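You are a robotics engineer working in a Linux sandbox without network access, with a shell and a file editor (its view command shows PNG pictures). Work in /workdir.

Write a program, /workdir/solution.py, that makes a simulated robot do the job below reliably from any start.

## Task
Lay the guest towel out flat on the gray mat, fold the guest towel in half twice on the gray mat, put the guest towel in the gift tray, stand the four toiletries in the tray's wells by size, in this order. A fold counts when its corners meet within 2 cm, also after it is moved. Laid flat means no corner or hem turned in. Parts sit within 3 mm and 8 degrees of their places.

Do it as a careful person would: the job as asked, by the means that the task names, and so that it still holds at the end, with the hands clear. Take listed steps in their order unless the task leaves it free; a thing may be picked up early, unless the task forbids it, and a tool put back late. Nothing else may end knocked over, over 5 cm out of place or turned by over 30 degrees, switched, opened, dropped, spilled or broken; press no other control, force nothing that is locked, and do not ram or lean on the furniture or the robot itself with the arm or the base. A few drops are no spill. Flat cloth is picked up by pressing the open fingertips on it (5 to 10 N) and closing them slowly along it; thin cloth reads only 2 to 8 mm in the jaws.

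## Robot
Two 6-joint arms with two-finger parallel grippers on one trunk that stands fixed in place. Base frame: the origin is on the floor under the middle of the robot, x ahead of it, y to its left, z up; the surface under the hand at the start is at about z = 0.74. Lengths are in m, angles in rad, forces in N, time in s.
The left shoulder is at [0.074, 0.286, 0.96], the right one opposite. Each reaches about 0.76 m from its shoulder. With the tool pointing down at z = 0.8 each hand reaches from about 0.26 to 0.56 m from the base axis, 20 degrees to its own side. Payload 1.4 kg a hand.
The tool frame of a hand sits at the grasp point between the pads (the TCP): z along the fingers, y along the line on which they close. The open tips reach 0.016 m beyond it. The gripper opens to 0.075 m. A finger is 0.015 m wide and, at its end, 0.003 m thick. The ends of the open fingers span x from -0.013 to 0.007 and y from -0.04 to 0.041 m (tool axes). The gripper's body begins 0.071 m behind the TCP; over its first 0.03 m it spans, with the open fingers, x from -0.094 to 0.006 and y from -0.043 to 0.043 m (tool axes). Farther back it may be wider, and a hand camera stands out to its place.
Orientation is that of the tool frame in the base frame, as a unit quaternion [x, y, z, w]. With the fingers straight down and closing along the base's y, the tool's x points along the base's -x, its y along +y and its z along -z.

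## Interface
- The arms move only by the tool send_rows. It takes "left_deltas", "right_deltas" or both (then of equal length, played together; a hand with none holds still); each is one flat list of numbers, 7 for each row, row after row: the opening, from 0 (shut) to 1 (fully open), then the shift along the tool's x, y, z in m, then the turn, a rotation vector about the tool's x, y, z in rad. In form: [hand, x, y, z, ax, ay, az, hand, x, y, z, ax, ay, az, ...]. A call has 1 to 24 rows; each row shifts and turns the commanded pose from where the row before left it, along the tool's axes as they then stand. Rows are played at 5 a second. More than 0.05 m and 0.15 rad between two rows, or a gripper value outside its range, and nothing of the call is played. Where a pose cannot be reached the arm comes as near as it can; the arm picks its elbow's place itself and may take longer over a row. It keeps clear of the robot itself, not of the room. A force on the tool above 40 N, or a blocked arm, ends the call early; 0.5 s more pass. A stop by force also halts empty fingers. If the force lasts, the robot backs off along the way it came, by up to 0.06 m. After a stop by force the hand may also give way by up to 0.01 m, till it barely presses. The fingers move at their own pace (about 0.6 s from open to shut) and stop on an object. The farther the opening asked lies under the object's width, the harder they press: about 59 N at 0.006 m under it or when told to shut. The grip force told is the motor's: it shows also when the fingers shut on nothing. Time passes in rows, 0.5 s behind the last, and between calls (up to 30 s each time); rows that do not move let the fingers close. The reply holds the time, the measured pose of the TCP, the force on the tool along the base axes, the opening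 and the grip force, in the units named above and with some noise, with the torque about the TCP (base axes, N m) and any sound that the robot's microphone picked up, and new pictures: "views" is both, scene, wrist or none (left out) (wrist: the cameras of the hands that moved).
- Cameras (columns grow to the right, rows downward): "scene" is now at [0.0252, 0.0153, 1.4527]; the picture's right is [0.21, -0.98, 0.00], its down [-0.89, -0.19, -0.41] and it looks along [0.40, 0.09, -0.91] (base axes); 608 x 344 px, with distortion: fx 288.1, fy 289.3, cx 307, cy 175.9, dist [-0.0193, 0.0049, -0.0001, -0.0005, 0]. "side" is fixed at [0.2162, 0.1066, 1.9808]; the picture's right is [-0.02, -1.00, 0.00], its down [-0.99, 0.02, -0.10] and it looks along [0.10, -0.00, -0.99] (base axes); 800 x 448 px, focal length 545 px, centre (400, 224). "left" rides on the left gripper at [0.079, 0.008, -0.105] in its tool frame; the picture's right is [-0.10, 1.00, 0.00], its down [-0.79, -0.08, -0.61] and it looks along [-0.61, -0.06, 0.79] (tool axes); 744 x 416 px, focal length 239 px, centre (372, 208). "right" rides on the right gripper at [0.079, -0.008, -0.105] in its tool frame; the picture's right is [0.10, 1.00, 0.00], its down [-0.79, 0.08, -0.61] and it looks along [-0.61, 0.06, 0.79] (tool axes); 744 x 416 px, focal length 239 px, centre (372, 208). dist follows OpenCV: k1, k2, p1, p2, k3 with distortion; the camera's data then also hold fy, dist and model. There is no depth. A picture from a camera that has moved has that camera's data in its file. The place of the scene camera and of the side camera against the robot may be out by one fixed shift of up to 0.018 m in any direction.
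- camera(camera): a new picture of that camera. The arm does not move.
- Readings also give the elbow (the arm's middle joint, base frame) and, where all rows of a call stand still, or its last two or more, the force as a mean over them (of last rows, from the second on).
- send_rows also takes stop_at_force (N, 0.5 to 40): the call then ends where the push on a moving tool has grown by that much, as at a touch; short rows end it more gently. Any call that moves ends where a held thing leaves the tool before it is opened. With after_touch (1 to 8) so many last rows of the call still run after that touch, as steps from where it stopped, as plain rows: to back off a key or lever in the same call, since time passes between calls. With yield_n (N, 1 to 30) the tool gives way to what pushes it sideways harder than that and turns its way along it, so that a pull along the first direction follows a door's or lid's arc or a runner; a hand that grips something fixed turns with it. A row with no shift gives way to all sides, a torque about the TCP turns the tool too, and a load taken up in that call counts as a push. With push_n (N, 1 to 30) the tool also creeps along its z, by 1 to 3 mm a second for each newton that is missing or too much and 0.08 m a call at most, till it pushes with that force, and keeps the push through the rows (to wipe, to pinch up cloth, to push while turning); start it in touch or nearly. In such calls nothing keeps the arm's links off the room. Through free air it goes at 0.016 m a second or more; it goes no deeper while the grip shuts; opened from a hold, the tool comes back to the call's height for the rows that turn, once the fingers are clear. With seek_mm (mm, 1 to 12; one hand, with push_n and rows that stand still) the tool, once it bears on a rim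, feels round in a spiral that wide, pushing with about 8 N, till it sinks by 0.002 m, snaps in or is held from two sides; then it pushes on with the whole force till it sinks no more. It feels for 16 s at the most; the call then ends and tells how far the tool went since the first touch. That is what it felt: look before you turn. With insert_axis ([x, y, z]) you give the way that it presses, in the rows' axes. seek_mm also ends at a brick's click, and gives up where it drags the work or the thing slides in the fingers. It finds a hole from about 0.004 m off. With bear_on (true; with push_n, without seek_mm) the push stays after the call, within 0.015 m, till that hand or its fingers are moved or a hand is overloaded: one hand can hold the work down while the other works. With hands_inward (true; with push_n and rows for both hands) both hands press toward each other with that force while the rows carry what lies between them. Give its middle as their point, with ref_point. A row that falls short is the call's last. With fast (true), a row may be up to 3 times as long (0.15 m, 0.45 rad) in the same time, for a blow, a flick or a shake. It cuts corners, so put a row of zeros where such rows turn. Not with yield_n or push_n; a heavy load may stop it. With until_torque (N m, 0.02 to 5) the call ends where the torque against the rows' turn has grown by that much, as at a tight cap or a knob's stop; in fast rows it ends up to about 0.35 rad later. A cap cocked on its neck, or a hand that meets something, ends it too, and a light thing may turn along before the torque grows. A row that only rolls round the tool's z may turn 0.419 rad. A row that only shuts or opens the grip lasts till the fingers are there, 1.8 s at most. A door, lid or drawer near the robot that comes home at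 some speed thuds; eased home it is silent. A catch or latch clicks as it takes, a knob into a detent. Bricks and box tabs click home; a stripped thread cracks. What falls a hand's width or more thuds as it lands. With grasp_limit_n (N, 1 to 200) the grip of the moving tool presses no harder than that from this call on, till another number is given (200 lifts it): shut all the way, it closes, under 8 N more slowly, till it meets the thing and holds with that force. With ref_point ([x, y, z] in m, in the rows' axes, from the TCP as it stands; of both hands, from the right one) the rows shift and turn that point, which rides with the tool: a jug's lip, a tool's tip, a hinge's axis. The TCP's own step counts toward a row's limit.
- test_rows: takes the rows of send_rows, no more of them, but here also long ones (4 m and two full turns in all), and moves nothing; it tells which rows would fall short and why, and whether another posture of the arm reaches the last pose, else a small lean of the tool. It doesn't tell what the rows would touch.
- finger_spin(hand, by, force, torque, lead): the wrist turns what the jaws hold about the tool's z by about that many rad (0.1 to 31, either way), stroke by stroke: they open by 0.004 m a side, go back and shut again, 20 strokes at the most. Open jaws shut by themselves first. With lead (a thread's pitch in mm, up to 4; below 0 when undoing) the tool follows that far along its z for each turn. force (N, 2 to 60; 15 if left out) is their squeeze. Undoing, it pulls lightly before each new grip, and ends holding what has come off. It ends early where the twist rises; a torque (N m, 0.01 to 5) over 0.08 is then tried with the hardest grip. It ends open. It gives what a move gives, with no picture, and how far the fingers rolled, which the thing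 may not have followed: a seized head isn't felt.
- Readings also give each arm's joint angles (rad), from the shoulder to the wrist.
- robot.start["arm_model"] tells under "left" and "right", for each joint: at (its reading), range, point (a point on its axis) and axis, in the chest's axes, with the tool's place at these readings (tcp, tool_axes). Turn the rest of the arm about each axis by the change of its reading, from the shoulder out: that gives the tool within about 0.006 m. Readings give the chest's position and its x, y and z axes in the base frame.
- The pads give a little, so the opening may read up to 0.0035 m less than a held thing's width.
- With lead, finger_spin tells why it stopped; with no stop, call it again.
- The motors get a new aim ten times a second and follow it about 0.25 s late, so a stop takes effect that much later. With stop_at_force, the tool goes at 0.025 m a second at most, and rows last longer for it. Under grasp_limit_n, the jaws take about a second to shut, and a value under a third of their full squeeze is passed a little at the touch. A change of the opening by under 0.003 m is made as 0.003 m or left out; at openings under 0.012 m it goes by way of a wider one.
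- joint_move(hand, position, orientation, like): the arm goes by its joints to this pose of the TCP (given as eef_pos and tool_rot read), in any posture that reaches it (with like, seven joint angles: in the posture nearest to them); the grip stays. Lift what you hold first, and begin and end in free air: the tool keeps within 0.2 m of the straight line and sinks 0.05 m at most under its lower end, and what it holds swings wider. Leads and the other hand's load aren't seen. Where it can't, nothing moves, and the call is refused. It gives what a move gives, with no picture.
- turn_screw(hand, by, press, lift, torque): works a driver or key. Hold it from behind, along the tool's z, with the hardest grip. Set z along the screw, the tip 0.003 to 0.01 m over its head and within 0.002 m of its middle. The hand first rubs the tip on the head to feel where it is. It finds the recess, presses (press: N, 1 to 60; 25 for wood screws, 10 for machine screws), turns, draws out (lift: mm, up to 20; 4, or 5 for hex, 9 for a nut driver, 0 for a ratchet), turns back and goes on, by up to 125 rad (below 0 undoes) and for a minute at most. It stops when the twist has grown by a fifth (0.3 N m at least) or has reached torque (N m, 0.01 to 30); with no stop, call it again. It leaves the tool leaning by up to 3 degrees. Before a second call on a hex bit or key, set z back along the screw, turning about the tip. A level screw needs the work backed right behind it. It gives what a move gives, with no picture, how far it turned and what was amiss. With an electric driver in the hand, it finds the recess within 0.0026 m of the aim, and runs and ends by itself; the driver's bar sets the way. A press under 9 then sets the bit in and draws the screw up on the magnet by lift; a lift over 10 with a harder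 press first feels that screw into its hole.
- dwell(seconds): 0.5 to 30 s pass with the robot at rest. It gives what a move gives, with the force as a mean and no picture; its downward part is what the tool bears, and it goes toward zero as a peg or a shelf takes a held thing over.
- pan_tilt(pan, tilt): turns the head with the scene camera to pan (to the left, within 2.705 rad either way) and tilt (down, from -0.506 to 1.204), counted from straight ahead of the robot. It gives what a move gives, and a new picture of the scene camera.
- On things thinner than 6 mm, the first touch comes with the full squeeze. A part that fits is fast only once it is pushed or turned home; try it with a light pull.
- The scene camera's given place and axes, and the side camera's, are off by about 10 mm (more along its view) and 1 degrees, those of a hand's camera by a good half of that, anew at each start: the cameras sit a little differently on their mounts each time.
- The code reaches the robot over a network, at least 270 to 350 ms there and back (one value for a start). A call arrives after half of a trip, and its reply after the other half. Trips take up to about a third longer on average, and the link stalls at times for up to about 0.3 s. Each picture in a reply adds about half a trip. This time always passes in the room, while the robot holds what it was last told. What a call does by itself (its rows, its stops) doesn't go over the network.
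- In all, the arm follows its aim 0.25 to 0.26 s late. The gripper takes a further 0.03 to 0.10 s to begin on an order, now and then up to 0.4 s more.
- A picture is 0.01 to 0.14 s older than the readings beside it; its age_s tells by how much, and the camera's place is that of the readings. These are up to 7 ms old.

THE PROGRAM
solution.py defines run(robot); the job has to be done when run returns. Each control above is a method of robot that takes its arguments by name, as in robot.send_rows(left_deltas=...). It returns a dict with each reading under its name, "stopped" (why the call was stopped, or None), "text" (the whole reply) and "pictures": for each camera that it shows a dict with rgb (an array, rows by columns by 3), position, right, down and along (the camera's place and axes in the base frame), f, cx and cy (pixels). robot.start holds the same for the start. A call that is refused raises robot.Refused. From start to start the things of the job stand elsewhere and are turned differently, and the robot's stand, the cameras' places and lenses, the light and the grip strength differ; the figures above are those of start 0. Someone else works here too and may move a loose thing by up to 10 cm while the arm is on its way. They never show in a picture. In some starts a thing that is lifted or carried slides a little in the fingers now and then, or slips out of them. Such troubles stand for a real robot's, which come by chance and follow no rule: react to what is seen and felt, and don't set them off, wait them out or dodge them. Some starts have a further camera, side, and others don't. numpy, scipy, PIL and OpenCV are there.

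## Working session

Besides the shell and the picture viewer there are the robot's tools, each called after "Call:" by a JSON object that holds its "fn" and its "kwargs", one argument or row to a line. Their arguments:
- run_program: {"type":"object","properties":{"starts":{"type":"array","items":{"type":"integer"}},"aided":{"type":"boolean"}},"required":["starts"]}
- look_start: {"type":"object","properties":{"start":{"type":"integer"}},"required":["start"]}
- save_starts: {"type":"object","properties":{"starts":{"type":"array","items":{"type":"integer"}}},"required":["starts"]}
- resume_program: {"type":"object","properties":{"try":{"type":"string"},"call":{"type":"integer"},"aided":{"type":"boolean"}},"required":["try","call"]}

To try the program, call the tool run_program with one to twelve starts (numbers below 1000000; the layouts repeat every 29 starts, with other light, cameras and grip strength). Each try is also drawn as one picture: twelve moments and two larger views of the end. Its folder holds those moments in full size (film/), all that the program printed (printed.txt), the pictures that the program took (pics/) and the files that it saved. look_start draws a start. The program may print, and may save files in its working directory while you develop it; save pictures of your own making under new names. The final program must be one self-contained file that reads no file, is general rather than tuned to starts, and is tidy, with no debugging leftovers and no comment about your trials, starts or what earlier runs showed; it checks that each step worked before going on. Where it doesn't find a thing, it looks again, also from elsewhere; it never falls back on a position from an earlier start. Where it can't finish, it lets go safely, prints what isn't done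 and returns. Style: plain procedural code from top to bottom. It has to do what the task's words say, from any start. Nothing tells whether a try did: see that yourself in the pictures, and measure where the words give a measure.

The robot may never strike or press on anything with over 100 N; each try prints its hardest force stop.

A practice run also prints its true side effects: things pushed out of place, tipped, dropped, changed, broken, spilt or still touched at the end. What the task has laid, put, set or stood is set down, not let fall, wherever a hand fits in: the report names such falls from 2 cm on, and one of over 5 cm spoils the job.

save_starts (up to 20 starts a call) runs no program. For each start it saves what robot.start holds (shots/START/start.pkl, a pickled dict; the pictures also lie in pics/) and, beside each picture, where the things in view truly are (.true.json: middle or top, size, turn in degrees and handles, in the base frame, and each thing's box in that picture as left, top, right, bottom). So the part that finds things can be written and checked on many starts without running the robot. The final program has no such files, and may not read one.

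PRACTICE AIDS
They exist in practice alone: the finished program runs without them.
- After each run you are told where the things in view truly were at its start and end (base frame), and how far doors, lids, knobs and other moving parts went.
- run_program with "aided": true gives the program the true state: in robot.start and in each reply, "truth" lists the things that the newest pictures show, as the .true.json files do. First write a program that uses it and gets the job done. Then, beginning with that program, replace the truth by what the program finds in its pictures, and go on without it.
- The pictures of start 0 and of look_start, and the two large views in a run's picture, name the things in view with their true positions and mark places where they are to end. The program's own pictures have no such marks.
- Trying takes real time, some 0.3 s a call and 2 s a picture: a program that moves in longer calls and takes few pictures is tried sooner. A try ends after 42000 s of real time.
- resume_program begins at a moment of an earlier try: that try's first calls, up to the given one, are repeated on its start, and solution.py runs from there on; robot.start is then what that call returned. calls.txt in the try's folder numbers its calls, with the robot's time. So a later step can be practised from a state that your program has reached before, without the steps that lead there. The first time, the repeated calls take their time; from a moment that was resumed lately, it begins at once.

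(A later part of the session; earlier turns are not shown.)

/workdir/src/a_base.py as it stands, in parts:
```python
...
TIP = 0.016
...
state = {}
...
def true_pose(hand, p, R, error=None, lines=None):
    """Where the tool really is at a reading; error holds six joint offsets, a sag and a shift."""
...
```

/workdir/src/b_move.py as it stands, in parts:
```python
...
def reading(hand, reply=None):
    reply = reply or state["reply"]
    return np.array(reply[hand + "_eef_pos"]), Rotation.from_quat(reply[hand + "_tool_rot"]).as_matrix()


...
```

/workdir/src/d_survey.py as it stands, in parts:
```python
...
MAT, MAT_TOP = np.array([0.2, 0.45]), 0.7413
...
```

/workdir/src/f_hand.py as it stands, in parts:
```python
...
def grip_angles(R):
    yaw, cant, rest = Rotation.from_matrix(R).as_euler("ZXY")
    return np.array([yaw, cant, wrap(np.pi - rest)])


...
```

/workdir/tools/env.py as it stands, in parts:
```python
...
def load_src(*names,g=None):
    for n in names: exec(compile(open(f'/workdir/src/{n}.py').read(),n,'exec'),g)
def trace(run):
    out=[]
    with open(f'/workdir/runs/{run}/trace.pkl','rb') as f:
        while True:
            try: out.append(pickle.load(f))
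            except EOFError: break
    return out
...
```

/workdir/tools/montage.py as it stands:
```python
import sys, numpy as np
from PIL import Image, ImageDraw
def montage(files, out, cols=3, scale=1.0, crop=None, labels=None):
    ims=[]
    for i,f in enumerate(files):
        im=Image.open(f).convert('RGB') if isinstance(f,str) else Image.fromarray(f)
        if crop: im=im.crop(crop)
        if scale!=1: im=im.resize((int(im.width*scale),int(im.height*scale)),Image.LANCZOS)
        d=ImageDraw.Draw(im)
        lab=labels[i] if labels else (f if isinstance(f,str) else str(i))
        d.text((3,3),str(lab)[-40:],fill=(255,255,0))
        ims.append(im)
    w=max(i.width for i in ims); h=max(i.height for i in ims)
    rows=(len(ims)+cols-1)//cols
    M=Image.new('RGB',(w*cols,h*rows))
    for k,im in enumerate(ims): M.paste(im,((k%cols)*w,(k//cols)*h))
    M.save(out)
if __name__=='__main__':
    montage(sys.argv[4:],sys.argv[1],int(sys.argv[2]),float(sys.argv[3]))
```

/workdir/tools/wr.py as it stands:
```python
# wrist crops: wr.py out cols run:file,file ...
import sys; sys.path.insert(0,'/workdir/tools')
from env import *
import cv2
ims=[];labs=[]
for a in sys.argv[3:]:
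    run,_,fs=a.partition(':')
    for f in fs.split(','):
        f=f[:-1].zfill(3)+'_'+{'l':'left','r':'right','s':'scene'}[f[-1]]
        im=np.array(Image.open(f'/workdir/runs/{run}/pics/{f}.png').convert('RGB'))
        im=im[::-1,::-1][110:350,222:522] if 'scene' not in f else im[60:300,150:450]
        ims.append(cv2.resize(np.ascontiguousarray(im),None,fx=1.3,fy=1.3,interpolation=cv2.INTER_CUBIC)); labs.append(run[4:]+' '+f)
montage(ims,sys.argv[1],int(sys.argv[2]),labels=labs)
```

View /workdir/tmp/a.png

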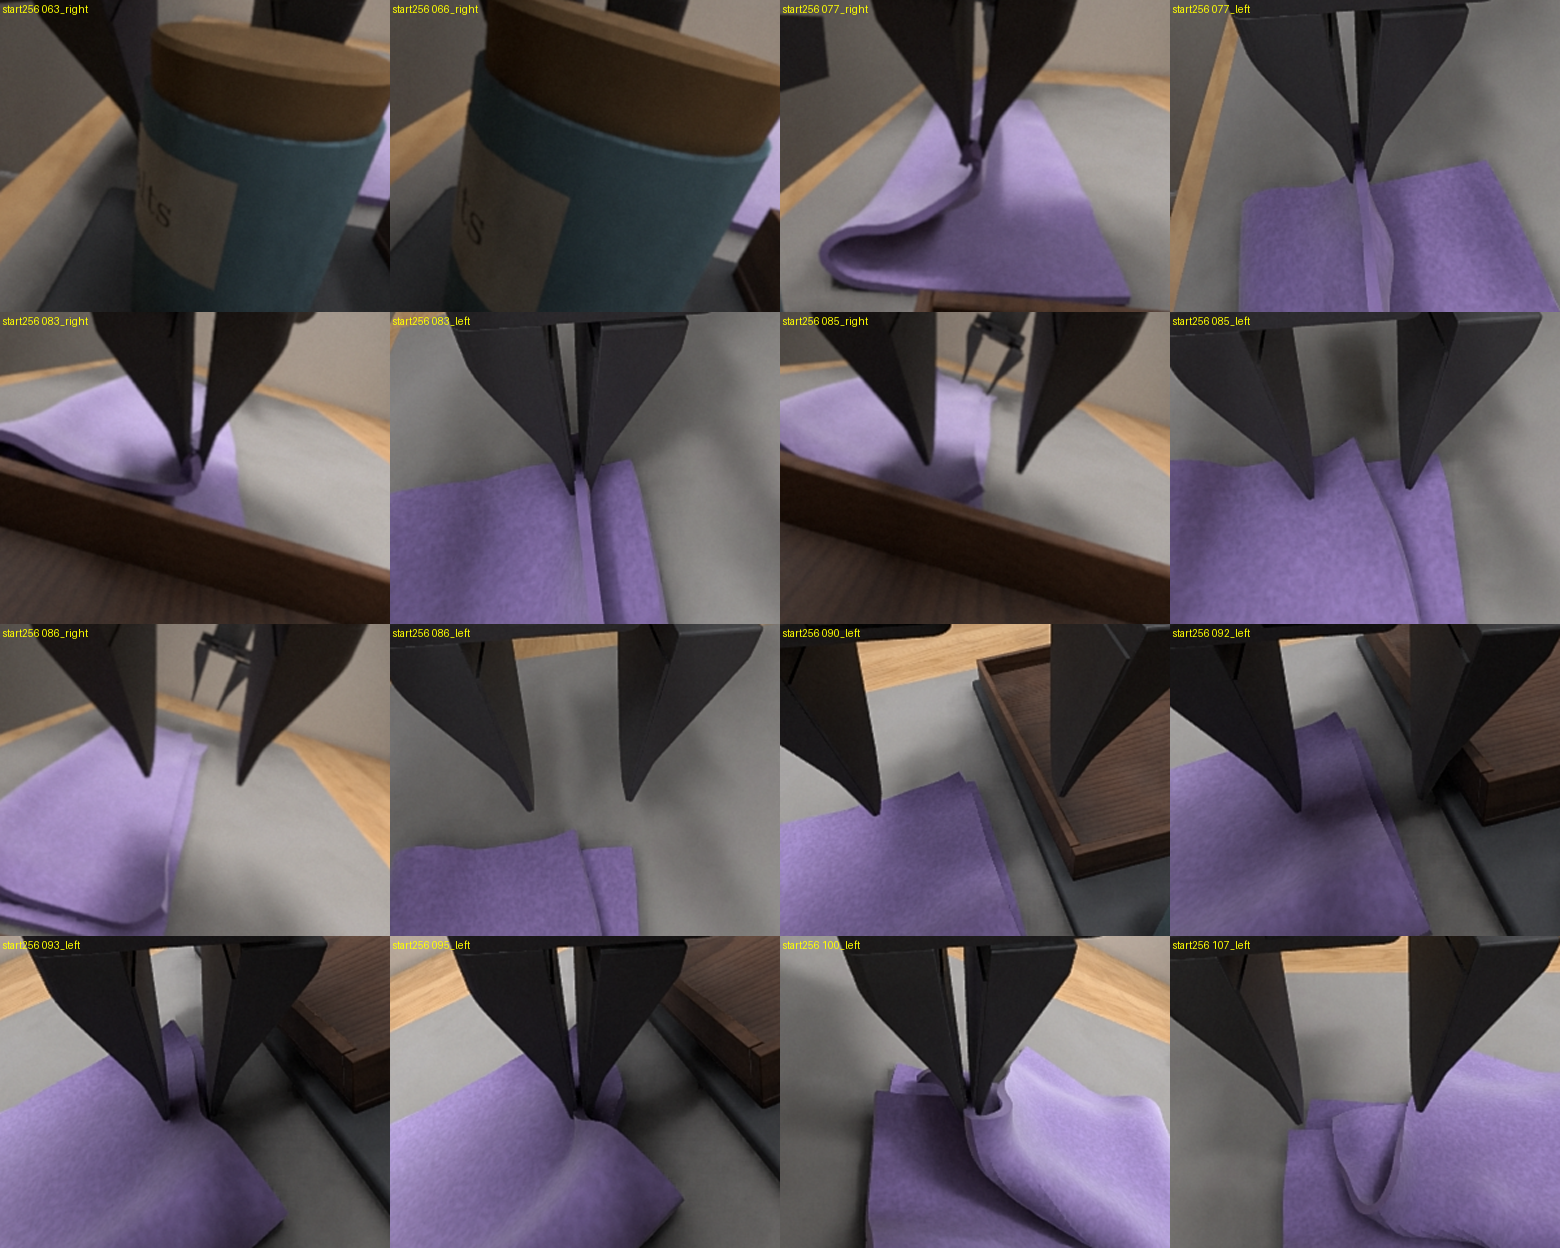

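View /workdir/tmp/b.png

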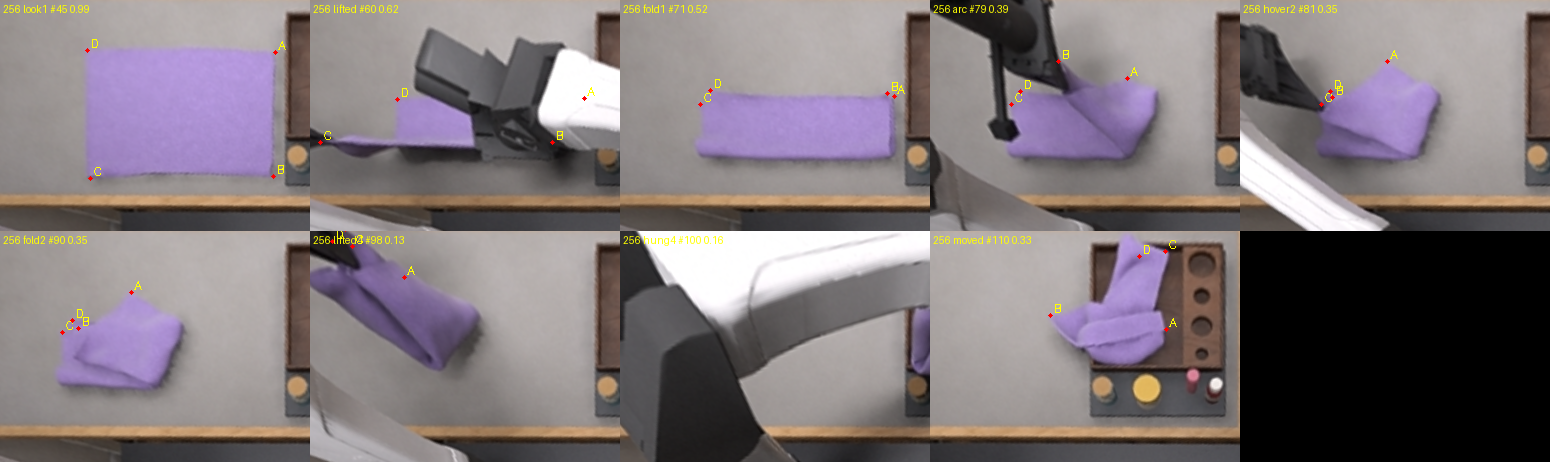

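```bash
cd /workdir && cat > tmp/t7.py <<'E'
import sys; sys.path.insert(0,'/workdir/tools')
from env import *
load_src('a_base','b_move','c_see','d_survey','e_tray','f_hand',g=globals())
for run in sorted(os.path.basename(d) for d in glob.glob('/workdir/runs/016_*')):
    tr=trace(run); state.update(tr[-1]['st'])
    for k,e in enumerate(tr):
        if 'push_n' in e['kw']:
            h='left' if 'left_deltas' in e['kw'] else 'right'
            out=[]
            for j in range(k-1,min(k+3,len(tr))):
                r=tr[j]['reply']; p,R=true_pose(h,*reading(h,r)); w=r[h+'_grip_width']
                tips_=np.array([[x,s*(w/2+d),TIP] for s in(1,-1) for x in(-.007,.007) for d in (0,.003)])@R.T+p
                z=(tips_[:,2].reshape(2,4).min(1)-MAT_TOP)*1000
                out.append(f"z{z[0]:5.1f},{z[1]:5.1f} F{r[h+'_ft_force'][2]:5.1f}")
            print(run[9:].ljust(4),h[0],e['kw']['push_n'],' | '.join(out),'w',w,grip_angles(R).round(1),p[:2].round(2))
E
python3 tmp/t7.py; python3 - <<'E'
import sys; sys.path.insert(0,'/workdir/tools')
from env import *
tr=trace('016_start256')
for e in tr:
    if 'push_n' in e['kw']: print(e['reply']['text'][:900]); break
E
```

```text
132  l 3.0 z 13.2, 10.4 F  0.0 | z  6.7,  3.7 F  3.4 | z  4.2,  1.0 F  2.2 | z  4.3,  3.0 F  1.4 w 0.0032 [-0.6  0.2  0. ] [0.38 0.23]
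132  l 3.0 z 15.2, 12.1 F -0.9 | z 12.1,  8.8 F  5.5 | z  8.0,  5.4 F -1.9 | z  8.2,  7.0 F -0.3 w 0.0032 [-1.1  0.2  0. ] [0.29 0.33]
132  r 3.0 z  8.0,  4.5 F -4.6 | z -1.3, -4.0 F  6.9 | z -1.5, -4.0 F  6.2 | z -1.6, -2.7 F  4.4 w 0.0032 [1.7 0.2 0.9] [0.38 0.22]
132  r 3.0 z  7.3, 10.3 F -0.3 | z  1.8,  4.7 F  3.8 | z  0.4,  3.2 F  5.5 | z  4.0,  5.3 F  8.1 w 0.0032 [ 1.5 -0.2  0.2] [0.25 0.16]
132  l 3.0 z 11.9, 15.0 F -3.8 | z  8.3, 11.2 F  2.9 | z  3.5,  6.3 F  0.1 | z  6.1,  6.7 F  0.3 w 0.0 [ 1.5 -0.2  0. ] [0.29 0.47]
132  l 3.0 z 12.3, 15.3 F  0.7 | z  6.9,  9.8 F  2.4 | z  2.9,  5.3 F -2.6 | z  4.8,  5.6 F  0.3 w 0.0016 [ 1.5 -0.2  0. ] [0.29 0.47]
163  l 3.0 z 15.7, 12.9 F  2.5 | z  5.9,  3.0 F  3.9 | z  3.0,  0.2 F  3.3 | z  5.1,  3.6 F  2.8 w 0.0041 [-0.5  0.2 -0. ] [0.42 0.33]
194  l 3.0 z 14.8, 11.8 F  1.8 | z  5.9,  2.9 F  4.4 | z  3.7,  1.0 F  5.1 | z  5.5,  4.0 F  7.2 w 0.0039 [-0.6  0.2 -0. ] [0.43 0.33]
194  l 3.0 z 15.2, 11.9 F -4.9 | z 10.8,  7.7 F  2.3 | z  6.6,  4.2 F  2.6 | z  7.8,  6.2 F -3.0 w 0.0053 [-1.2  0.2  0. ] [0.31 0.37]
224  l 3.0 z 14.8, 11.9 F  2.9 | z  5.3,  2.3 F  3.1 | z  2.3, -0.5 F  4.0 | z  2.9,  1.3 F  3.1 w 0.0053 [-0.6  0.2 -0. ] [0.43 0.33]
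256  l 3.0 z 13.7, 10.6 F -2.7 | z  8.1,  5.0 F  3.2 | z  4.3,  1.8 F  0.3 | z  4.6,  3.0 F  0.1 w 0.005 [-0.6  0.2 -0. ] [0.38 0.44]
256  r 3.0 z 13.5, 16.5 F  2.7 | z -3.8, -0.8 F 11.4 | z -3.0, -0.3 F  5.5 | z -1.7, -0.5 F  3.5 w 0.0033 [ 1.3 -0.2  0.8] [0.27 0.33]
256  r 3.0 z  9.8, 13.0 F -2.3 | z -1.6,  1.4 F  9.8 | z -1.6,  1.4 F  9.5 | z -0.4,  1.2 F  6.3 w 0.0053 [ 1.6 -0.2  0.5] [0.27 0.24]
256  l 3.0 z 11.0, 13.9 F -4.1 | z  5.4,  8.5 F  3.5 | z  2.3,  5.3 F  3.7 | z  4.0,  5.3 F  3.6 w 0.0036 [ 1.6 -0.2 -0. ] [0.27 0.57]
256  l 4.5 z 22.5, 16.7 F  2.8 | z 11.6,  6.0 F  3.0 | z  8.3,  2.5 F  3.8 | z  8.1,  6.2 F  2.0 w 0.0026 [-0.1  0.3  0.3] [0.36 0.24]
256  l 7.5 z 18.3, 30.0 F -1.8 | z  2.7, 14.3 F 11.4 | z  2.6, 12.7 F 18.9 | z  7.1, 11.7 F 10.3 w 0.0063 [-0.  -0.5  0.2] [0.38 0.6 ]
288  l 3.0 z 15.7, 12.5 F  2.4 | z  7.8,  4.6 F  2.7 | z  3.8,  1.2 F -1.1 | z  4.1,  2.5 F  0.5 w 0.0052 [-0.6  0.2 -0. ] [0.37 0.38]
288  l 3.0 z 14.9, 12.1 F -3.2 | z  9.6,  6.6 F  4.4 | z  6.7,  4.4 F  6.8 | z  7.1,  5.7 F  3.7 w 0.0052 [ 0.6  0.2 -0. ] [0.35 0.37]
296  l 3.0 z 15.3, 12.5 F  3.1 | z  5.4,  2.4 F  4.1 | z  3.8,  1.0 F  4.0 | z  5.2,  3.7 F  4.7 w 0.0044 [-0.6  0.2 -0. ] [0.43 0.34]
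296  l 3.0 z 15.2, 12.1 F 10.7 | z 16.3, 13.2 F  8.3 | z 15.5, 12.6 F 10.8 | z 14.2, 13.6 F  6.0 w 0.0 [-0.2  0.2 -0. ] [0.34 0.35]
296  l 3.0 z 15.9, 12.8 F  6.8 | z 15.8, 12.7 F  7.0 | z 13.2, 10.2 F  8.0 | z 13.0, 11.2 F  7.1 w 0.0063 [-0.2  0.2 -0. ] [0.34 0.35]
3    l 3.0 z 14.6, 11.8 F  2.9 | z  9.0,  6.1 F  3.0 | z  4.5,  1.6 F -2.4 | z  5.2,  3.5 F -0.4 w 0.0058 [-0.7  0.2 -0. ] [0.37 0.33]
3    l 3.0 z 15.4, 13.2 F 14.7 | z 17.3, 14.6 F  7.4 | z 15.1, 12.3 F 10.9 | z 14.3, 13.5 F  6.3 w 0.001 [ 0.   0.2 -0. ] [0.3  0.42]
327  l 3.0 z 14.6, 11.6 F -1.7 | z  9.6,  6.6 F  3.0 | z  5.6,  3.0 F -3.2 | z  6.3,  4.9 F -0.6 w 0.0043 [-0.6  0.2  0. ] [0.33 0.38]
327  l 3.0 z 14.8, 12.3 F  3.5 | z 11.9,  9.4 F  5.1 | z  9.9,  7.0 F  6.2 | z 10.4,  9.0 F  1.8 w 0.0038 [ 0.   0.2 -0. ] [0.29 0.42]
34   l 3.0 z 14.2, 11.5 F  1.5 | z  6.3,  3.4 F  2.7 | z  4.0,  1.0 F  1.0 | z  4.3,  3.0 F -0.4 w 0.0038 [-0.6  0.2 -0. ] [0.38 0.38]
34   l 3.0 z 14.5, 11.7 F  0.4 | z  7.0,  4.1 F  3.2 | z  4.8,  2.5 F  5.8 | z  5.2,  3.9 F  3.5 w 0.0043 [ 1.1  0.2 -0. ] [0.41 0.39]
68   l 3.0 z 14.6, 11.7 F  1.7 | z  9.1,  6.1 F  3.1 | z  5.1,  2.3 F -3.3 | z  6.2,  4.8 F -0.6 w 0.0039 [-0.6  0.2 -0. ] [0.33 0.33]
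68   l 3.0 z 15.3, 12.3 F  2.7 | z  7.9,  4.8 F  4.5 | z  5.3,  2.5 F  6.6 | z  6.0,  5.4 F  3.2 w 0.0 [-1.2  0.2 -0. ] [0.28 0.53]
68   l 3.0 z 14.9, 11.8 F -3.5 | z  9.4,  6.3 F  4.1 | z  5.8,  3.0 F  4.2 | z  6.3,  5.3 F  2.4 w 0.0024 [-1.2  0.2 -0. ] [0.29 0.54]
99   l 3.0 z 14.9, 12.1 F  2.5 | z  9.9,  7.1 F  3.5 | z  5.8,  2.7 F -2.6 | z  5.8,  4.6 F -0.6 w 0.0029 [-0.6  0.2 -0. ] [0.28 0.28]
99   r 3.0 z 14.1, 11.1 F  0.5 | z  0.2, -2.8 F  6.7 | z  0.0, -2.8 F  5.4 | z -1.3, -1.9 F  2.7 w 0.0 [1.1 0.2 0.9] [0.37 0.3 ]
99   r 3.0 z 16.0, 13.2 F  1.8 | z -0.2, -3.1 F  6.5 | z  0.1, -2.7 F  6.7 | z -0.1, -1.2 F  5.7 w 0.0031 [1.1 0.2 0.9] [0.37 0.31]
time_s: 28.8
left_eef_pos: [0.3716, 0.4191, 0.7622]
left_tool_rot: [0.311, 0.95, 0.039, 0.002]
left_ft_force: [-4.3, -2.1, 3.2]
left_mean force: [1.23, -0.67, 1.11]
left_torque: [-0.08, 0.01, 0.08]
left_grip_width: 0.038
left_finger_force: 0.1
left_joint angles: [-0.232, 0.6, 0.0, 1.99, 0.51, 1.635, -0.866]
left_elbow: [0.224, 0.3391, 1.1778]
right_eef_pos: [0.2629, -0.4807, 0.9784]
right_tool_rot: [0.193, 0.981, -0.003, 0.003]
right_ft_force: [0.8, -0.8, 0.1]
right_mean force: [0.28, -0.63, 0.3]
right_torque: [-0.09, -0.03, 0.07]
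right_grip_width: 0.0749
right_finger_force: 0.0
right_joint angles: [-0.679, 0.15, 0.0, 1.669, 1.314, 1.574, -0.29]
right_elbow: [0.106, -0.3372, 1.221]
left joints allow a turn about the tool's z of: [1.047, -3.142]
chest position: [0.0001, 0.0001, 0.9601]
chest axes: [[1.0, 0.0, 0.0], [0.0, 1.0, 0.0], [0.0, 0.0, 1.0]]
head pan, tilt: [0.298, 1.098]
```

```bash
cd /workdir && cat > tmp/t8.py <<'E'
import sys; sys.path.insert(0,'/workdir/tools')
from env import *
load_src('a_base','b_move','c_see','d_survey','e_tray','f_hand',g=globals())
for run,hs in (('016_start132',['right']),('016_start256',['right','left'])):
    tr=trace(run); state.update(tr[-1]['st'])
    for k,e in enumerate(tr):
        if 'push_n' in e['kw']:
            h='left' if 'left_deltas' in e['kw'] else 'right'
            if h not in hs: continue
            print(run,h,e['kw'].get('insert_axis'))
            for j in range(k-2,min(k+4,len(tr)-1)):
                r=tr[j]['reply']; p,R=true_pose(h,*reading(h,r)); a,A=tr[j+1]['aim'][h]
                print('  ',j,len(tr[j]['kw'].get(h+'_deltas',[]))//7,'tip',p+R[:,2]*TIP,'aim-meas',(1000*(a+A[:,2]*TIP-p-R[:,2]*TIP)).round(1),grip_angles(R).round(2),grip_angles(A).round(2),r[h+'_ft_force'],r[h+'_grip_width'])
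E
python3 tmp/t8.py
```

```text
016_start132 right [0.7563933307081194, -0.06819024356788879, 0.6505530108626282]
   50 1 tip [0.3936 0.2306 0.7605] aim-meas [ 1.2 -0.5 -1.9] [1.68 0.07 0.85] [1.69 0.06 0.86] [-11.9, -10.4, 3.4] 0.0383
   51 1 tip [0.3886 0.2236 0.7529] aim-meas [4.3 3.3 6.1] [1.69 0.08 0.84] [1.7  0.07 0.86] [10.1, 10.1, -4.6] 0.0383
   52 8 tip [0.3895 0.2304 0.7441] aim-meas [ 0.1 -0.1 -0.3] [1.7  0.07 0.88] [1.7  0.07 0.86] [-1.7, -1.6, 6.9] 0.0385
   53 7 tip [0.3856 0.2344 0.7442] aim-meas [-8.  -5.5 -2.4] [1.7  0.14 0.89] [1.69 0.19 0.85] [-7.6, -7.4, 6.2] 0.0142
   54 4 tip [0.3804 0.2351 0.7448] aim-meas [-6.4 -6.6 -1.5] [1.71 0.17 0.9 ] [1.69 0.21 0.85] [6.4, 5.5, 4.4] 0.0032
   55 17 tip [0.563  0.1061 1.0082] aim-meas [  9.9 -18.5   5.1] [ 1.58 -0.78  0.49] [ 1.57 -0.79  0.41] [-10.4, -4.0, -4.5] 0.0032
016_start132 right [0.1997000583625985, 0.07617532075913817, 0.9768916046303292]
   69 1 tip [0.2409 0.1216 0.7436] aim-meas [0.2 1.  1.1] [ 1.49 -0.07  0.08] [ 1.48 -0.07  0.15] [0.2, -7.8, 7.0] 0.0383
   70 1 tip [0.2412 0.1529 0.7514] aim-meas [ -0.1 -13.6   5.7] [ 1.48 -0.07  0.18] [ 1.48 -0.08  0.2 ] [-0.6, -4.1, -0.3] 0.0385
   71 8 tip [0.2415 0.1562 0.746 ] aim-meas [0.1 0.1 0.2] [ 1.48 -0.07  0.19] [ 1.48 -0.08  0.2 ] [0.5, 0.7, 3.8] 0.0385
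   72 7 tip [0.2508 0.1597 0.7445] aim-meas [ 2.8 -4.4 -0.4] [ 1.48 -0.18  0.16] [ 1.48 -0.19  0.15] [1.2, 9.1, 5.5] 0.0124
   73 4 tip [0.2564 0.1604 0.7474] aim-meas [ 0.9 -5.5 -1.7] [ 1.48 -0.21  0.17] [ 1.48 -0.21  0.15] [-0.3, 6.5, 8.1] 0.0032
   74 0 tip [0.2565 0.1605 0.7475] aim-meas [ 0.8 -5.6 -1.8] [ 1.48 -0.21  0.17] [ 1.48 -0.21  0.15] [-0.4, 6.8, 7.5] 0.0032
016_start256 left None
   11 1 tip [0.371  0.4231 0.7535] aim-meas [ 1.2  3.6 -0.2] [-0.59  0.07  0.  ] [-0.6   0.08 -0.  ] [-5.6, -1.6, 2.5] 0.038
   12 1 tip [0.3711 0.4243 0.7536] aim-meas [0.4 2.4 1.9] [-0.6   0.07  0.  ] [-0.6   0.09 -0.  ] [7.2, 0.1, -2.7] 0.038
   13 8 tip [0.372  0.4248 0.748 ] aim-meas [-0.   0.1 -0. ] [-0.6   0.08  0.  ] [-0.6   0.09 -0.  ] [-4.3, -2.1, 3.2] 0.038
   14 7 tip [0.3743 0.4346 0.7447] aim-meas [4.5 0.4 1.3] [-0.6   0.17 -0.01] [-0.6   0.19  0.  ] [5.1, 0.2, 0.3] 0.0122
   15 4 tip [0.3777 0.4398 0.7454] aim-meas [ 3.2 -1.8  2.1] [-0.6   0.2  -0.01] [-0.6   0.21  0.  ] [5.4, 0.7, 0.1] 0.005
   16 19 tip [0.3553 0.2761 1.1944] aim-meas [-0.6 -0.7  0.6] [-0.58  0.88  0.38] [-0.56  0.88  0.4 ] [2.7, -2.5, 4.3] 0.0046
016_start256 right [0.6711029657298925, 0.07295407176963305, 0.7377658929503141]
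   29 3 tip [0.2601 0.3363 0.7656] aim-meas [ 0.1 -3.5 -5.1] [ 1.35 -0.07  0.77] [ 1.34 -0.07  0.75] [-2.1, -8.0, 2.0] 0.038
   30 1 tip [0.2605 0.3335 0.7612] aim-meas [-0.2 -4.2 -5.8] [ 1.35 -0.07  0.76] [ 1.34 -0.07  0.74] [-3.2, -9.6, 2.7] 0.038
   31 8 tip [0.2601 0.3325 0.7438] aim-meas [ 0.  -0.1 -0.1] [ 1.35 -0.07  0.75] [ 1.34 -0.07  0.74] [-4.4, -17.3, 11.4] 0.038
   32 7 tip [0.2702 0.3379 0.7448] aim-meas [ 1.7 -8.3 -3.1] [ 1.34 -0.18  0.79] [ 1.34 -0.19  0.75] [-1.3, -2.6, 5.5] 0.0125
   33 4 tip [0.2735 0.3379 0.7454] aim-meas [ 1.9 -9.1 -2.1] [ 1.34 -0.19  0.8 ] [ 1.34 -0.21  0.75] [0.4, 5.9, 3.5] 0.0033
   34 17 tip [0.5702 0.2331 1.0008] aim-meas [ 2.2  5.1 12.5] [ 1.55 -1.08  0.79] [ 1.57 -1.11  0.79] [-9.2, -11.7, -2.6] 0.003
016_start256 right [0.47639562123281276, 0.07175331435007179, 0.8762982790979238]
   48 1 tip [0.2627 0.2393 0.7578] aim-meas [-1.6  1.6  7.6] [ 1.57 -0.08  0.51] [ 1.58 -0.08  0.51] [-3.3, -10.3, 1.5] 0.0383
   49 1 tip [0.2609 0.2375 0.7562] aim-meas [-2.1  0.6 10.5] [ 1.57 -0.08  0.51] [ 1.58 -0.07  0.5 ] [3.5, 8.8, -2.3] 0.0383
   50 8 tip [0.2595 0.2349 0.7446] aim-meas [-0.1  0.1  0. ] [ 1.58 -0.07  0.49] [ 1.58 -0.07  0.5 ] [-2.6, -6.3, 9.8] 0.0383
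   51 7 tip [0.2706 0.2434 0.745 ] aim-meas [ 0.9 -8.4 -2.3] [ 1.57 -0.18  0.53] [ 1.58 -0.19  0.5 ] [1.7, 4.3, 9.5] 0.0135
   52 4 tip [0.2741 0.2444 0.7455] aim-meas [ 1.1 -9.3 -1.3] [ 1.57 -0.2   0.53] [ 1.58 -0.21  0.5 ] [-4.4, -7.9, 6.3] 0.0053
   53 0 tip [0.2743 0.2444 0.7455] aim-meas [ 0.9 -9.3 -1.3] [ 1.57 -0.2   0.53] [ 1.58 -0.21  0.5 ] [-3.8, -6.5, 6.5] 0.0053
016_start256 left None
   55 1 tip [0.2617 0.5714 0.7538] aim-meas [ 1.7 -1.6 -0.8] [ 1.57 -0.07  0.  ] [ 1.57 -0.08  0.  ] [2.1, 2.5, -0.7] 0.038
   56 1 tip [0.2615 0.5697 0.7539] aim-meas [ 1.7 -1.8  1. ] [ 1.57 -0.07  0.  ] [ 1.57 -0.08  0.  ] [3.3, 5.5, -4.1] 0.038
   57 8 tip [0.2623 0.5706 0.7484] aim-meas [ 0.1 -0.   0. ] [ 1.57 -0.07  0.01] [ 1.57 -0.08  0.  ] [-0.6, 0.0, 3.5] 0.038
   58 7 tip [0.2719 0.5684 0.7454] aim-meas [2.6 2.2 1. ] [ 1.59 -0.17 -0.01] [ 1.58 -0.19  0.  ] [1.5, 4.7, 3.7] 0.0142
   59 4 tip [0.2775 0.5678 0.7464] aim-meas [0.6 2.8 1.6] [ 1.59 -0.21 -0.01] [ 1.58 -0.21  0.  ] [0.2, 3.0, 3.6] 0.0036
   60 8 tip [0.2652 0.5715 0.8927] aim-meas [-4.7 -2.1  3.6] [ 1.58 -0.21 -0.  ] [ 1.58 -0.2   0.  ] [0.6, -0.5, -3.9] 0.0033
016_start256 left [0.24586580363057361, -0.11133603238866409, 0.9628885161310445]
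   72 11 tip [0.3489 0.2225 0.8065] aim-meas [ 3.8 -0.2 -0.7] [-0.09  0.11  0.23] [-0.1   0.11  0.25] [0.7, -0.7, 2.8] 0.0749
   73 3 tip [0.355  0.2241 0.7627] aim-meas [ 1.2 -0.2 -0.9] [-0.09  0.11  0.23] [-0.1   0.11  0.25] [-0.4, -1.2, 2.8] 0.0492
   74 8 tip [0.357  0.2235 0.752 ] aim-meas [0.1 0.  0. ] [-0.1   0.11  0.24] [-0.1   0.11  0.25] [-1.3, -0.8, 3.0] 0.0492
   75 9 tip [0.3625 0.235  0.7488] aim-meas [-3.7  4.7  1.2] [-0.11  0.29  0.25] [-0.1   0.32  0.25] [-3.6, 2.0, 3.8] 0.0168
   76 4 tip [0.3633 0.2406 0.7506] aim-meas [-4.2  2.9  1.4] [-0.11  0.33  0.26] [-0.1   0.35  0.25] [-0.9, 0.4, 2.0] 0.0026
   77 2 tip [0.3607 0.2549 0.7723] aim-meas [-1.7  5.4  4. ] [-0.09  0.38  0.26] [-0.1   0.4   0.25] [1.6, -1.4, -3.0] 0.0026
016_start256 left [0.2054818009352072, 0.17581617431748198, 0.9627387508212137]
   93 1 tip [0.3785 0.6204 0.7695] aim-meas [-1.  -0.6 -0.6] [-0.02 -0.17  0.2 ] [-0.04 -0.17  0.21] [-6.4, -8.3, 2.8] 0.0637
   94 1 tip [0.3765 0.617  0.767 ] aim-meas [0.9 0.3 2.5] [-0.03 -0.18  0.19] [-0.04 -0.18  0.21] [5.9, 6.3, -1.8] 0.0637
   95 8 tip [0.3773 0.6172 0.7514] aim-meas [ 0.2 -0.   0.1] [-0.03 -0.17  0.19] [-0.04 -0.18  0.21] [-0.9, -0.1, 11.4] 0.0637
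   96 11 tip [0.38   0.6141 0.7508] aim-meas [ -3.  -17.7  -1.3] [-0.02 -0.4   0.2 ] [-0.03 -0.48  0.2 ] [-2.1, 4.2, 18.9] 0.0228
   97 4 tip [0.3788 0.595  0.7526] aim-meas [-2.  -2.7 -0.5] [-0.01 -0.51  0.19] [-0.03 -0.52  0.2 ] [-5.8, -4.8, 10.3] 0.0063
   98 12 tip [0.3788 0.4623 0.9705] aim-meas [-4.3  4.1 10.8] [-0.04 -0.03  0.22] [-0.03  0.    0.2 ] [-0.2, 0.5, -2.9] 0.0059
```

```bash
cd /workdir && grep -E "^  #(6[3-9]|70) |drift right" runs/016_start132/log.txt | cut -c1-330; grep -E "place|survey" runs/016_start132/log.txt | cut -c1-300; python3 - <<'E'
import sys; sys.path.insert(0,'/workdir/tools')
from env import *
tr=trace('016_start132')
print(tr[-1]['st']['solids'].keys())
for k in (67,68): print(tr[k]['reply']['stopped'], tr[k]['files'])
E
python3 tools/wr.py tmp/a.png 4 016_start132:$(grep -E "^  #(67|71|73) " runs/016_start132/log.txt | grep -oE "[0-9]{3}_right" | sed 's/_right/r/' | paste -sd,)
```

```text
[124] drift right [-0.0025 -0.007 ] [-4.5961  0.85    0.    ] [0.3752 0.2322]
  #63 t=154.5 real=965 send_rows {'left_deltas': 9, 'right_deltas': 9, 'views': 'wrist'} l [0.2623, 0.4366, 0.7602] F[-0.8, -0.1, -0.9] w0.0378 g0.1 r [0.2761, 0.0623, 0.7594] F[3.6, 0.9, 6.4] w0.0374 g0.0   ['076_left.png', '076_right.png']
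  #64 t=156.6 real=977 send_rows {'left_deltas': 4, 'right_deltas': 4, 'views': 'wrist'} l [0.2609, 0.401, 0.8203] F[-0.2, 0.2, -3.5] w0.0378 g0.1 r [0.2585, 0.0417, 0.8195] F[0.8, -0.8, -4.4] w0.038 g0.1   ['077_left.png', '077_right.png']
  #65 t=160.7 real=986 send_rows {'left_deltas': 14, 'right_deltas': 14, 'fast': True} l [0.0855, 0.5374, 0.9857] F[-0.8, -6.5, -3.1] w0.0749 g0.1 r [0.2529, -0.4985, 1.0017] F[-4.4, 2.2, -3.5] w0.0749 g0.0   []
  #66 t=None real=988 camera {'camera': 'scene'}   ['080_scene.png']
  #67 t=164.5 real=996 send_rows {'right_deltas': 11, 'fast': True, 'views': 'wrist'} r [0.2522, 0.108, 0.7973] F[0.4, 1.1, 3.7] w0.0749 g0.1   ['081_right.png']
[164] drift right [-0.0025  0.002 ] [1.481 0.15  0.   ] [0.2625 0.1359]
  #68 t=166.2 real=1002 send_rows {'right_deltas': 3} r [0.2452, 0.1049, 0.7592] F[1.4, 2.8, 21.2] w0.0385 g0.1   []
  #69 t=167.3 real=1010 send_rows {'right_deltas': 1} r [0.2442, 0.1071, 0.761] F[0.2, -7.8, 7.0] w0.0383 g0.1   []
  #70 t=168.4 real=1018 send_rows {'right_deltas': 1} r [0.2444, 0.1369, 0.7683] F[-0.6, -4.1, -0.3] w0.0385 g0.0   []
[15] survey True [ 0.4215  0.1418 -0.0012] [ 0.4904 -0.0985  3.1702] {'name': 'gift tray', 'centre': [0.49, -0.101, 0.762], 'size': [0.254, 0.24, 0.024], 'yaw': -178.0, 'tilt': 0, 'foot_top_z': [0.75, 0.774]}
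[15] place [(0.12, 0.242), (0.09, 0.252), (0.13, 0.262), (0.15, 0.272), (0.18, 0.282), (0.22, 0.292), (0.27, 0.302), (0.32, 0.312)]
[15] place [ 0.2551  0.252  -0.0012]
dict_keys(['tray 0', 'tray 1', 'tray 2', 'tray 3', 'tray 4', 'tray 5', 'board', 'hand cream pot', 'bath salts tube', 'rose oil vial', 'balm stick'])
None ['081_right.png']
None []
```

```bash
cd /workdir && cat > tmp/t9.py <<'E'
import sys; sys.path.insert(0,'/workdir/tools')
from env import *
load_src('a_base','b_move','c_see','d_survey','e_tray','f_hand',g=globals())
run,h=sys.argv[1:3]
tr=trace(run); state.update(tr[-1]['st'])
for j in range(int(sys.argv[3]),int(sys.argv[4])):
    if h+'_deltas' not in tr[j]['kw']: continue
    r=tr[j]['reply']; p,R=true_pose(h,*reading(h,r)); a,A=tr[j+1]['aim'][h]
    known=('time_s','left_','right_','chest','head','left joints','right joints')
    print('  ',j,len(tr[j]['kw'].get(h+'_deltas',[]))//7,'tip',p+R[:,2]*TIP,'aim-meas',(1000*(a-p)).round(1),grip_angles(R).round(2),(grip_angles(A)-grip_angles(R)).round(2),r[h+'_ft_force'],[l[:200] for l in r['text'].split('\n') if l and not l.startswith(known) and 'picture' not in l and 'ruth' not in l])
E
python3 tmp/t9.py 016_start132 right 46 71 | cut -c1-420; grep -E "look2|opened" runs/016_start132/log.txt | cut -c1-200
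```

```text
   48 15 tip [0.3868 0.2337 0.8094] aim-meas [ 7.5  0.7 -1.6] [1.67 0.08 0.84] [ 0.01 -0.    0.01] [-7.4, -6.3, 0.1] []
   49 3 tip [0.3884 0.2247 0.7633] aim-meas [ 3.2  2.6 -2.5] [1.68 0.08 0.83] [ 0.01 -0.01  0.02] [0.2, -0.2, 2.2] []
   50 1 tip [0.3936 0.2306 0.7605] aim-meas [ 1.3 -0.6 -2.1] [1.68 0.07 0.85] [ 0.01 -0.    0.01] [-11.9, -10.4, 3.4] []
   51 1 tip [0.3886 0.2236 0.7529] aim-meas [4.3 3.  5.9] [1.69 0.08 0.84] [ 0.01 -0.01  0.02] [10.1, 10.1, -4.6] []
   52 8 tip [0.3895 0.2304 0.7441] aim-meas [ 0.1  0.1 -0.1] [1.7  0.07 0.88] [-0.01  0.   -0.02] [-1.7, -1.6, 6.9] []
   53 7 tip [0.3856 0.2344 0.7442] aim-meas [-7.6 -5.  -2. ] [1.7  0.14 0.89] [-0.02  0.05 -0.04] [-7.6, -7.4, 6.2] []
   54 4 tip [0.3804 0.2351 0.7448] aim-meas [-6.3 -6.1 -1. ] [1.71 0.17 0.9 ] [-0.02  0.04 -0.05] [6.4, 5.5, 4.4] []
   55 17 tip [0.563  0.1061 1.0082] aim-meas [  9.3 -17.3   5.4] [ 1.58 -0.78  0.49] [-0.01 -0.01 -0.08] [-10.4, -4.0, -4.5] []
   56 3 tip [0.5634 0.106  1.0084] aim-meas [  9.  -17.2   5.2] [ 1.57 -0.78  0.49] [-0.01 -0.01 -0.08] [-9.2, -3.0, -4.2] []
   57 15 tip [0.3067 0.1044 0.7692] aim-meas [ -1.  -15.2   3.2] [ 1.56 -0.5   0.34] [ 0.01 -0.   -0.09] [0.1, 3.2, 2.8] []
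   58 3 tip [0.2885 0.1062 0.7565] aim-meas [-10.1 -17.    1.1] [ 1.57 -0.26  0.33] [ 0.    0.05 -0.08] [-2.9, -1.5, 3.0] []
   59 1 tip [0.2786 0.1025 0.7561] aim-meas [ 0.1  0.3 -1.2] [ 1.57 -0.23  0.34] [ 0.    0.02 -0.09] [3.4, 10.2, -3.4] []
   60 1 tip [0.2773 0.1002 0.7586] aim-meas [  0.4 -10.8  -2.4] [ 1.57 -0.22  0.32] [ 0.    0.02 -0.13] [0.1, 10.0, -3.7] []
   61 1 tip [0.2772 0.1001 0.7587] aim-meas [  0.5 -10.7  -2.4] [ 1.57 -0.21  0.32] [ 0.    0.01 -0.13] [1.2, 9.7, -3.4] []
   62 3 tip [0.2763 0.1013 0.7509] aim-meas [  1.4 -11.   -8.4] [ 1.56 -0.22  0.39] [ 0.01  0.01 -0.14] [-1.1, 10.0, 5.4] []
   63 9 tip [0.2745 0.0798 0.7474] aim-meas [-11.4   9.2  -5.8] [ 1.56 -0.14  0.3 ] [ 0.01  0.07 -0.05] [3.6, 0.9, 6.4] []
   64 4 tip [0.2561 0.0589 0.8054] aim-meas [ 5.5 28.7  5.7] [ 1.57 -0.05  0.21] [ 0.   -0.02  0.04] [0.8, -0.8, -4.4] []
   65 14 tip [ 0.2483 -0.5031  0.9871] aim-meas [-0.2 -0.3 -0.3] [-0.4  -0.06 -0.01] [0.   0.06 0.  ] [-4.4, 2.2, -3.5] []
   67 11 tip [0.249  0.1231 0.7796] aim-meas [-6.  13.5 23.9] [ 1.47 -0.04  0.09] [ 0.01 -0.03  0.06] [0.4, 1.1, 3.7] []
   68 3 tip [0.2417 0.1193 0.7417] aim-meas [-1.2 19.1 14.9] [ 1.48 -0.05  0.08] [ 0.   -0.03  0.07] [1.4, 2.8, 21.2] []
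   69 1 tip [0.2409 0.1216 0.7436] aim-meas [-0.  -0.1  1. ] [ 1.49 -0.07  0.08] [-0.01 -0.01  0.07] [0.2, -7.8, 7.0] []
   70 1 tip [0.2412 0.1529 0.7514] aim-meas [ -0.2 -13.9   5.6] [ 1.48 -0.07  0.18] [-0.   -0.    0.02] [-0.6, -4.1, -0.3] []
[154] opened TOWEL [[0.521, 0.451, 0.743], [0.271, 0.488, 0.743], [0.234, 0.119, 0.75], [0.483, 0.084, 0.749]] open 1.0 top 0.75 edges [0.253 0.371 0.251 0.369] diag [0.439 0.456]
[161] look2 TOWEL [[0.521, 0.451, 0.743], [0.271, 0.487, 0.743], [0.234, 0.119, 0.75], [0.483, 0.084, 0.749]] open 1.0 top 0.75 edges [0.253 0.37  0.251 0.369] diag [0.439 0.455]
```

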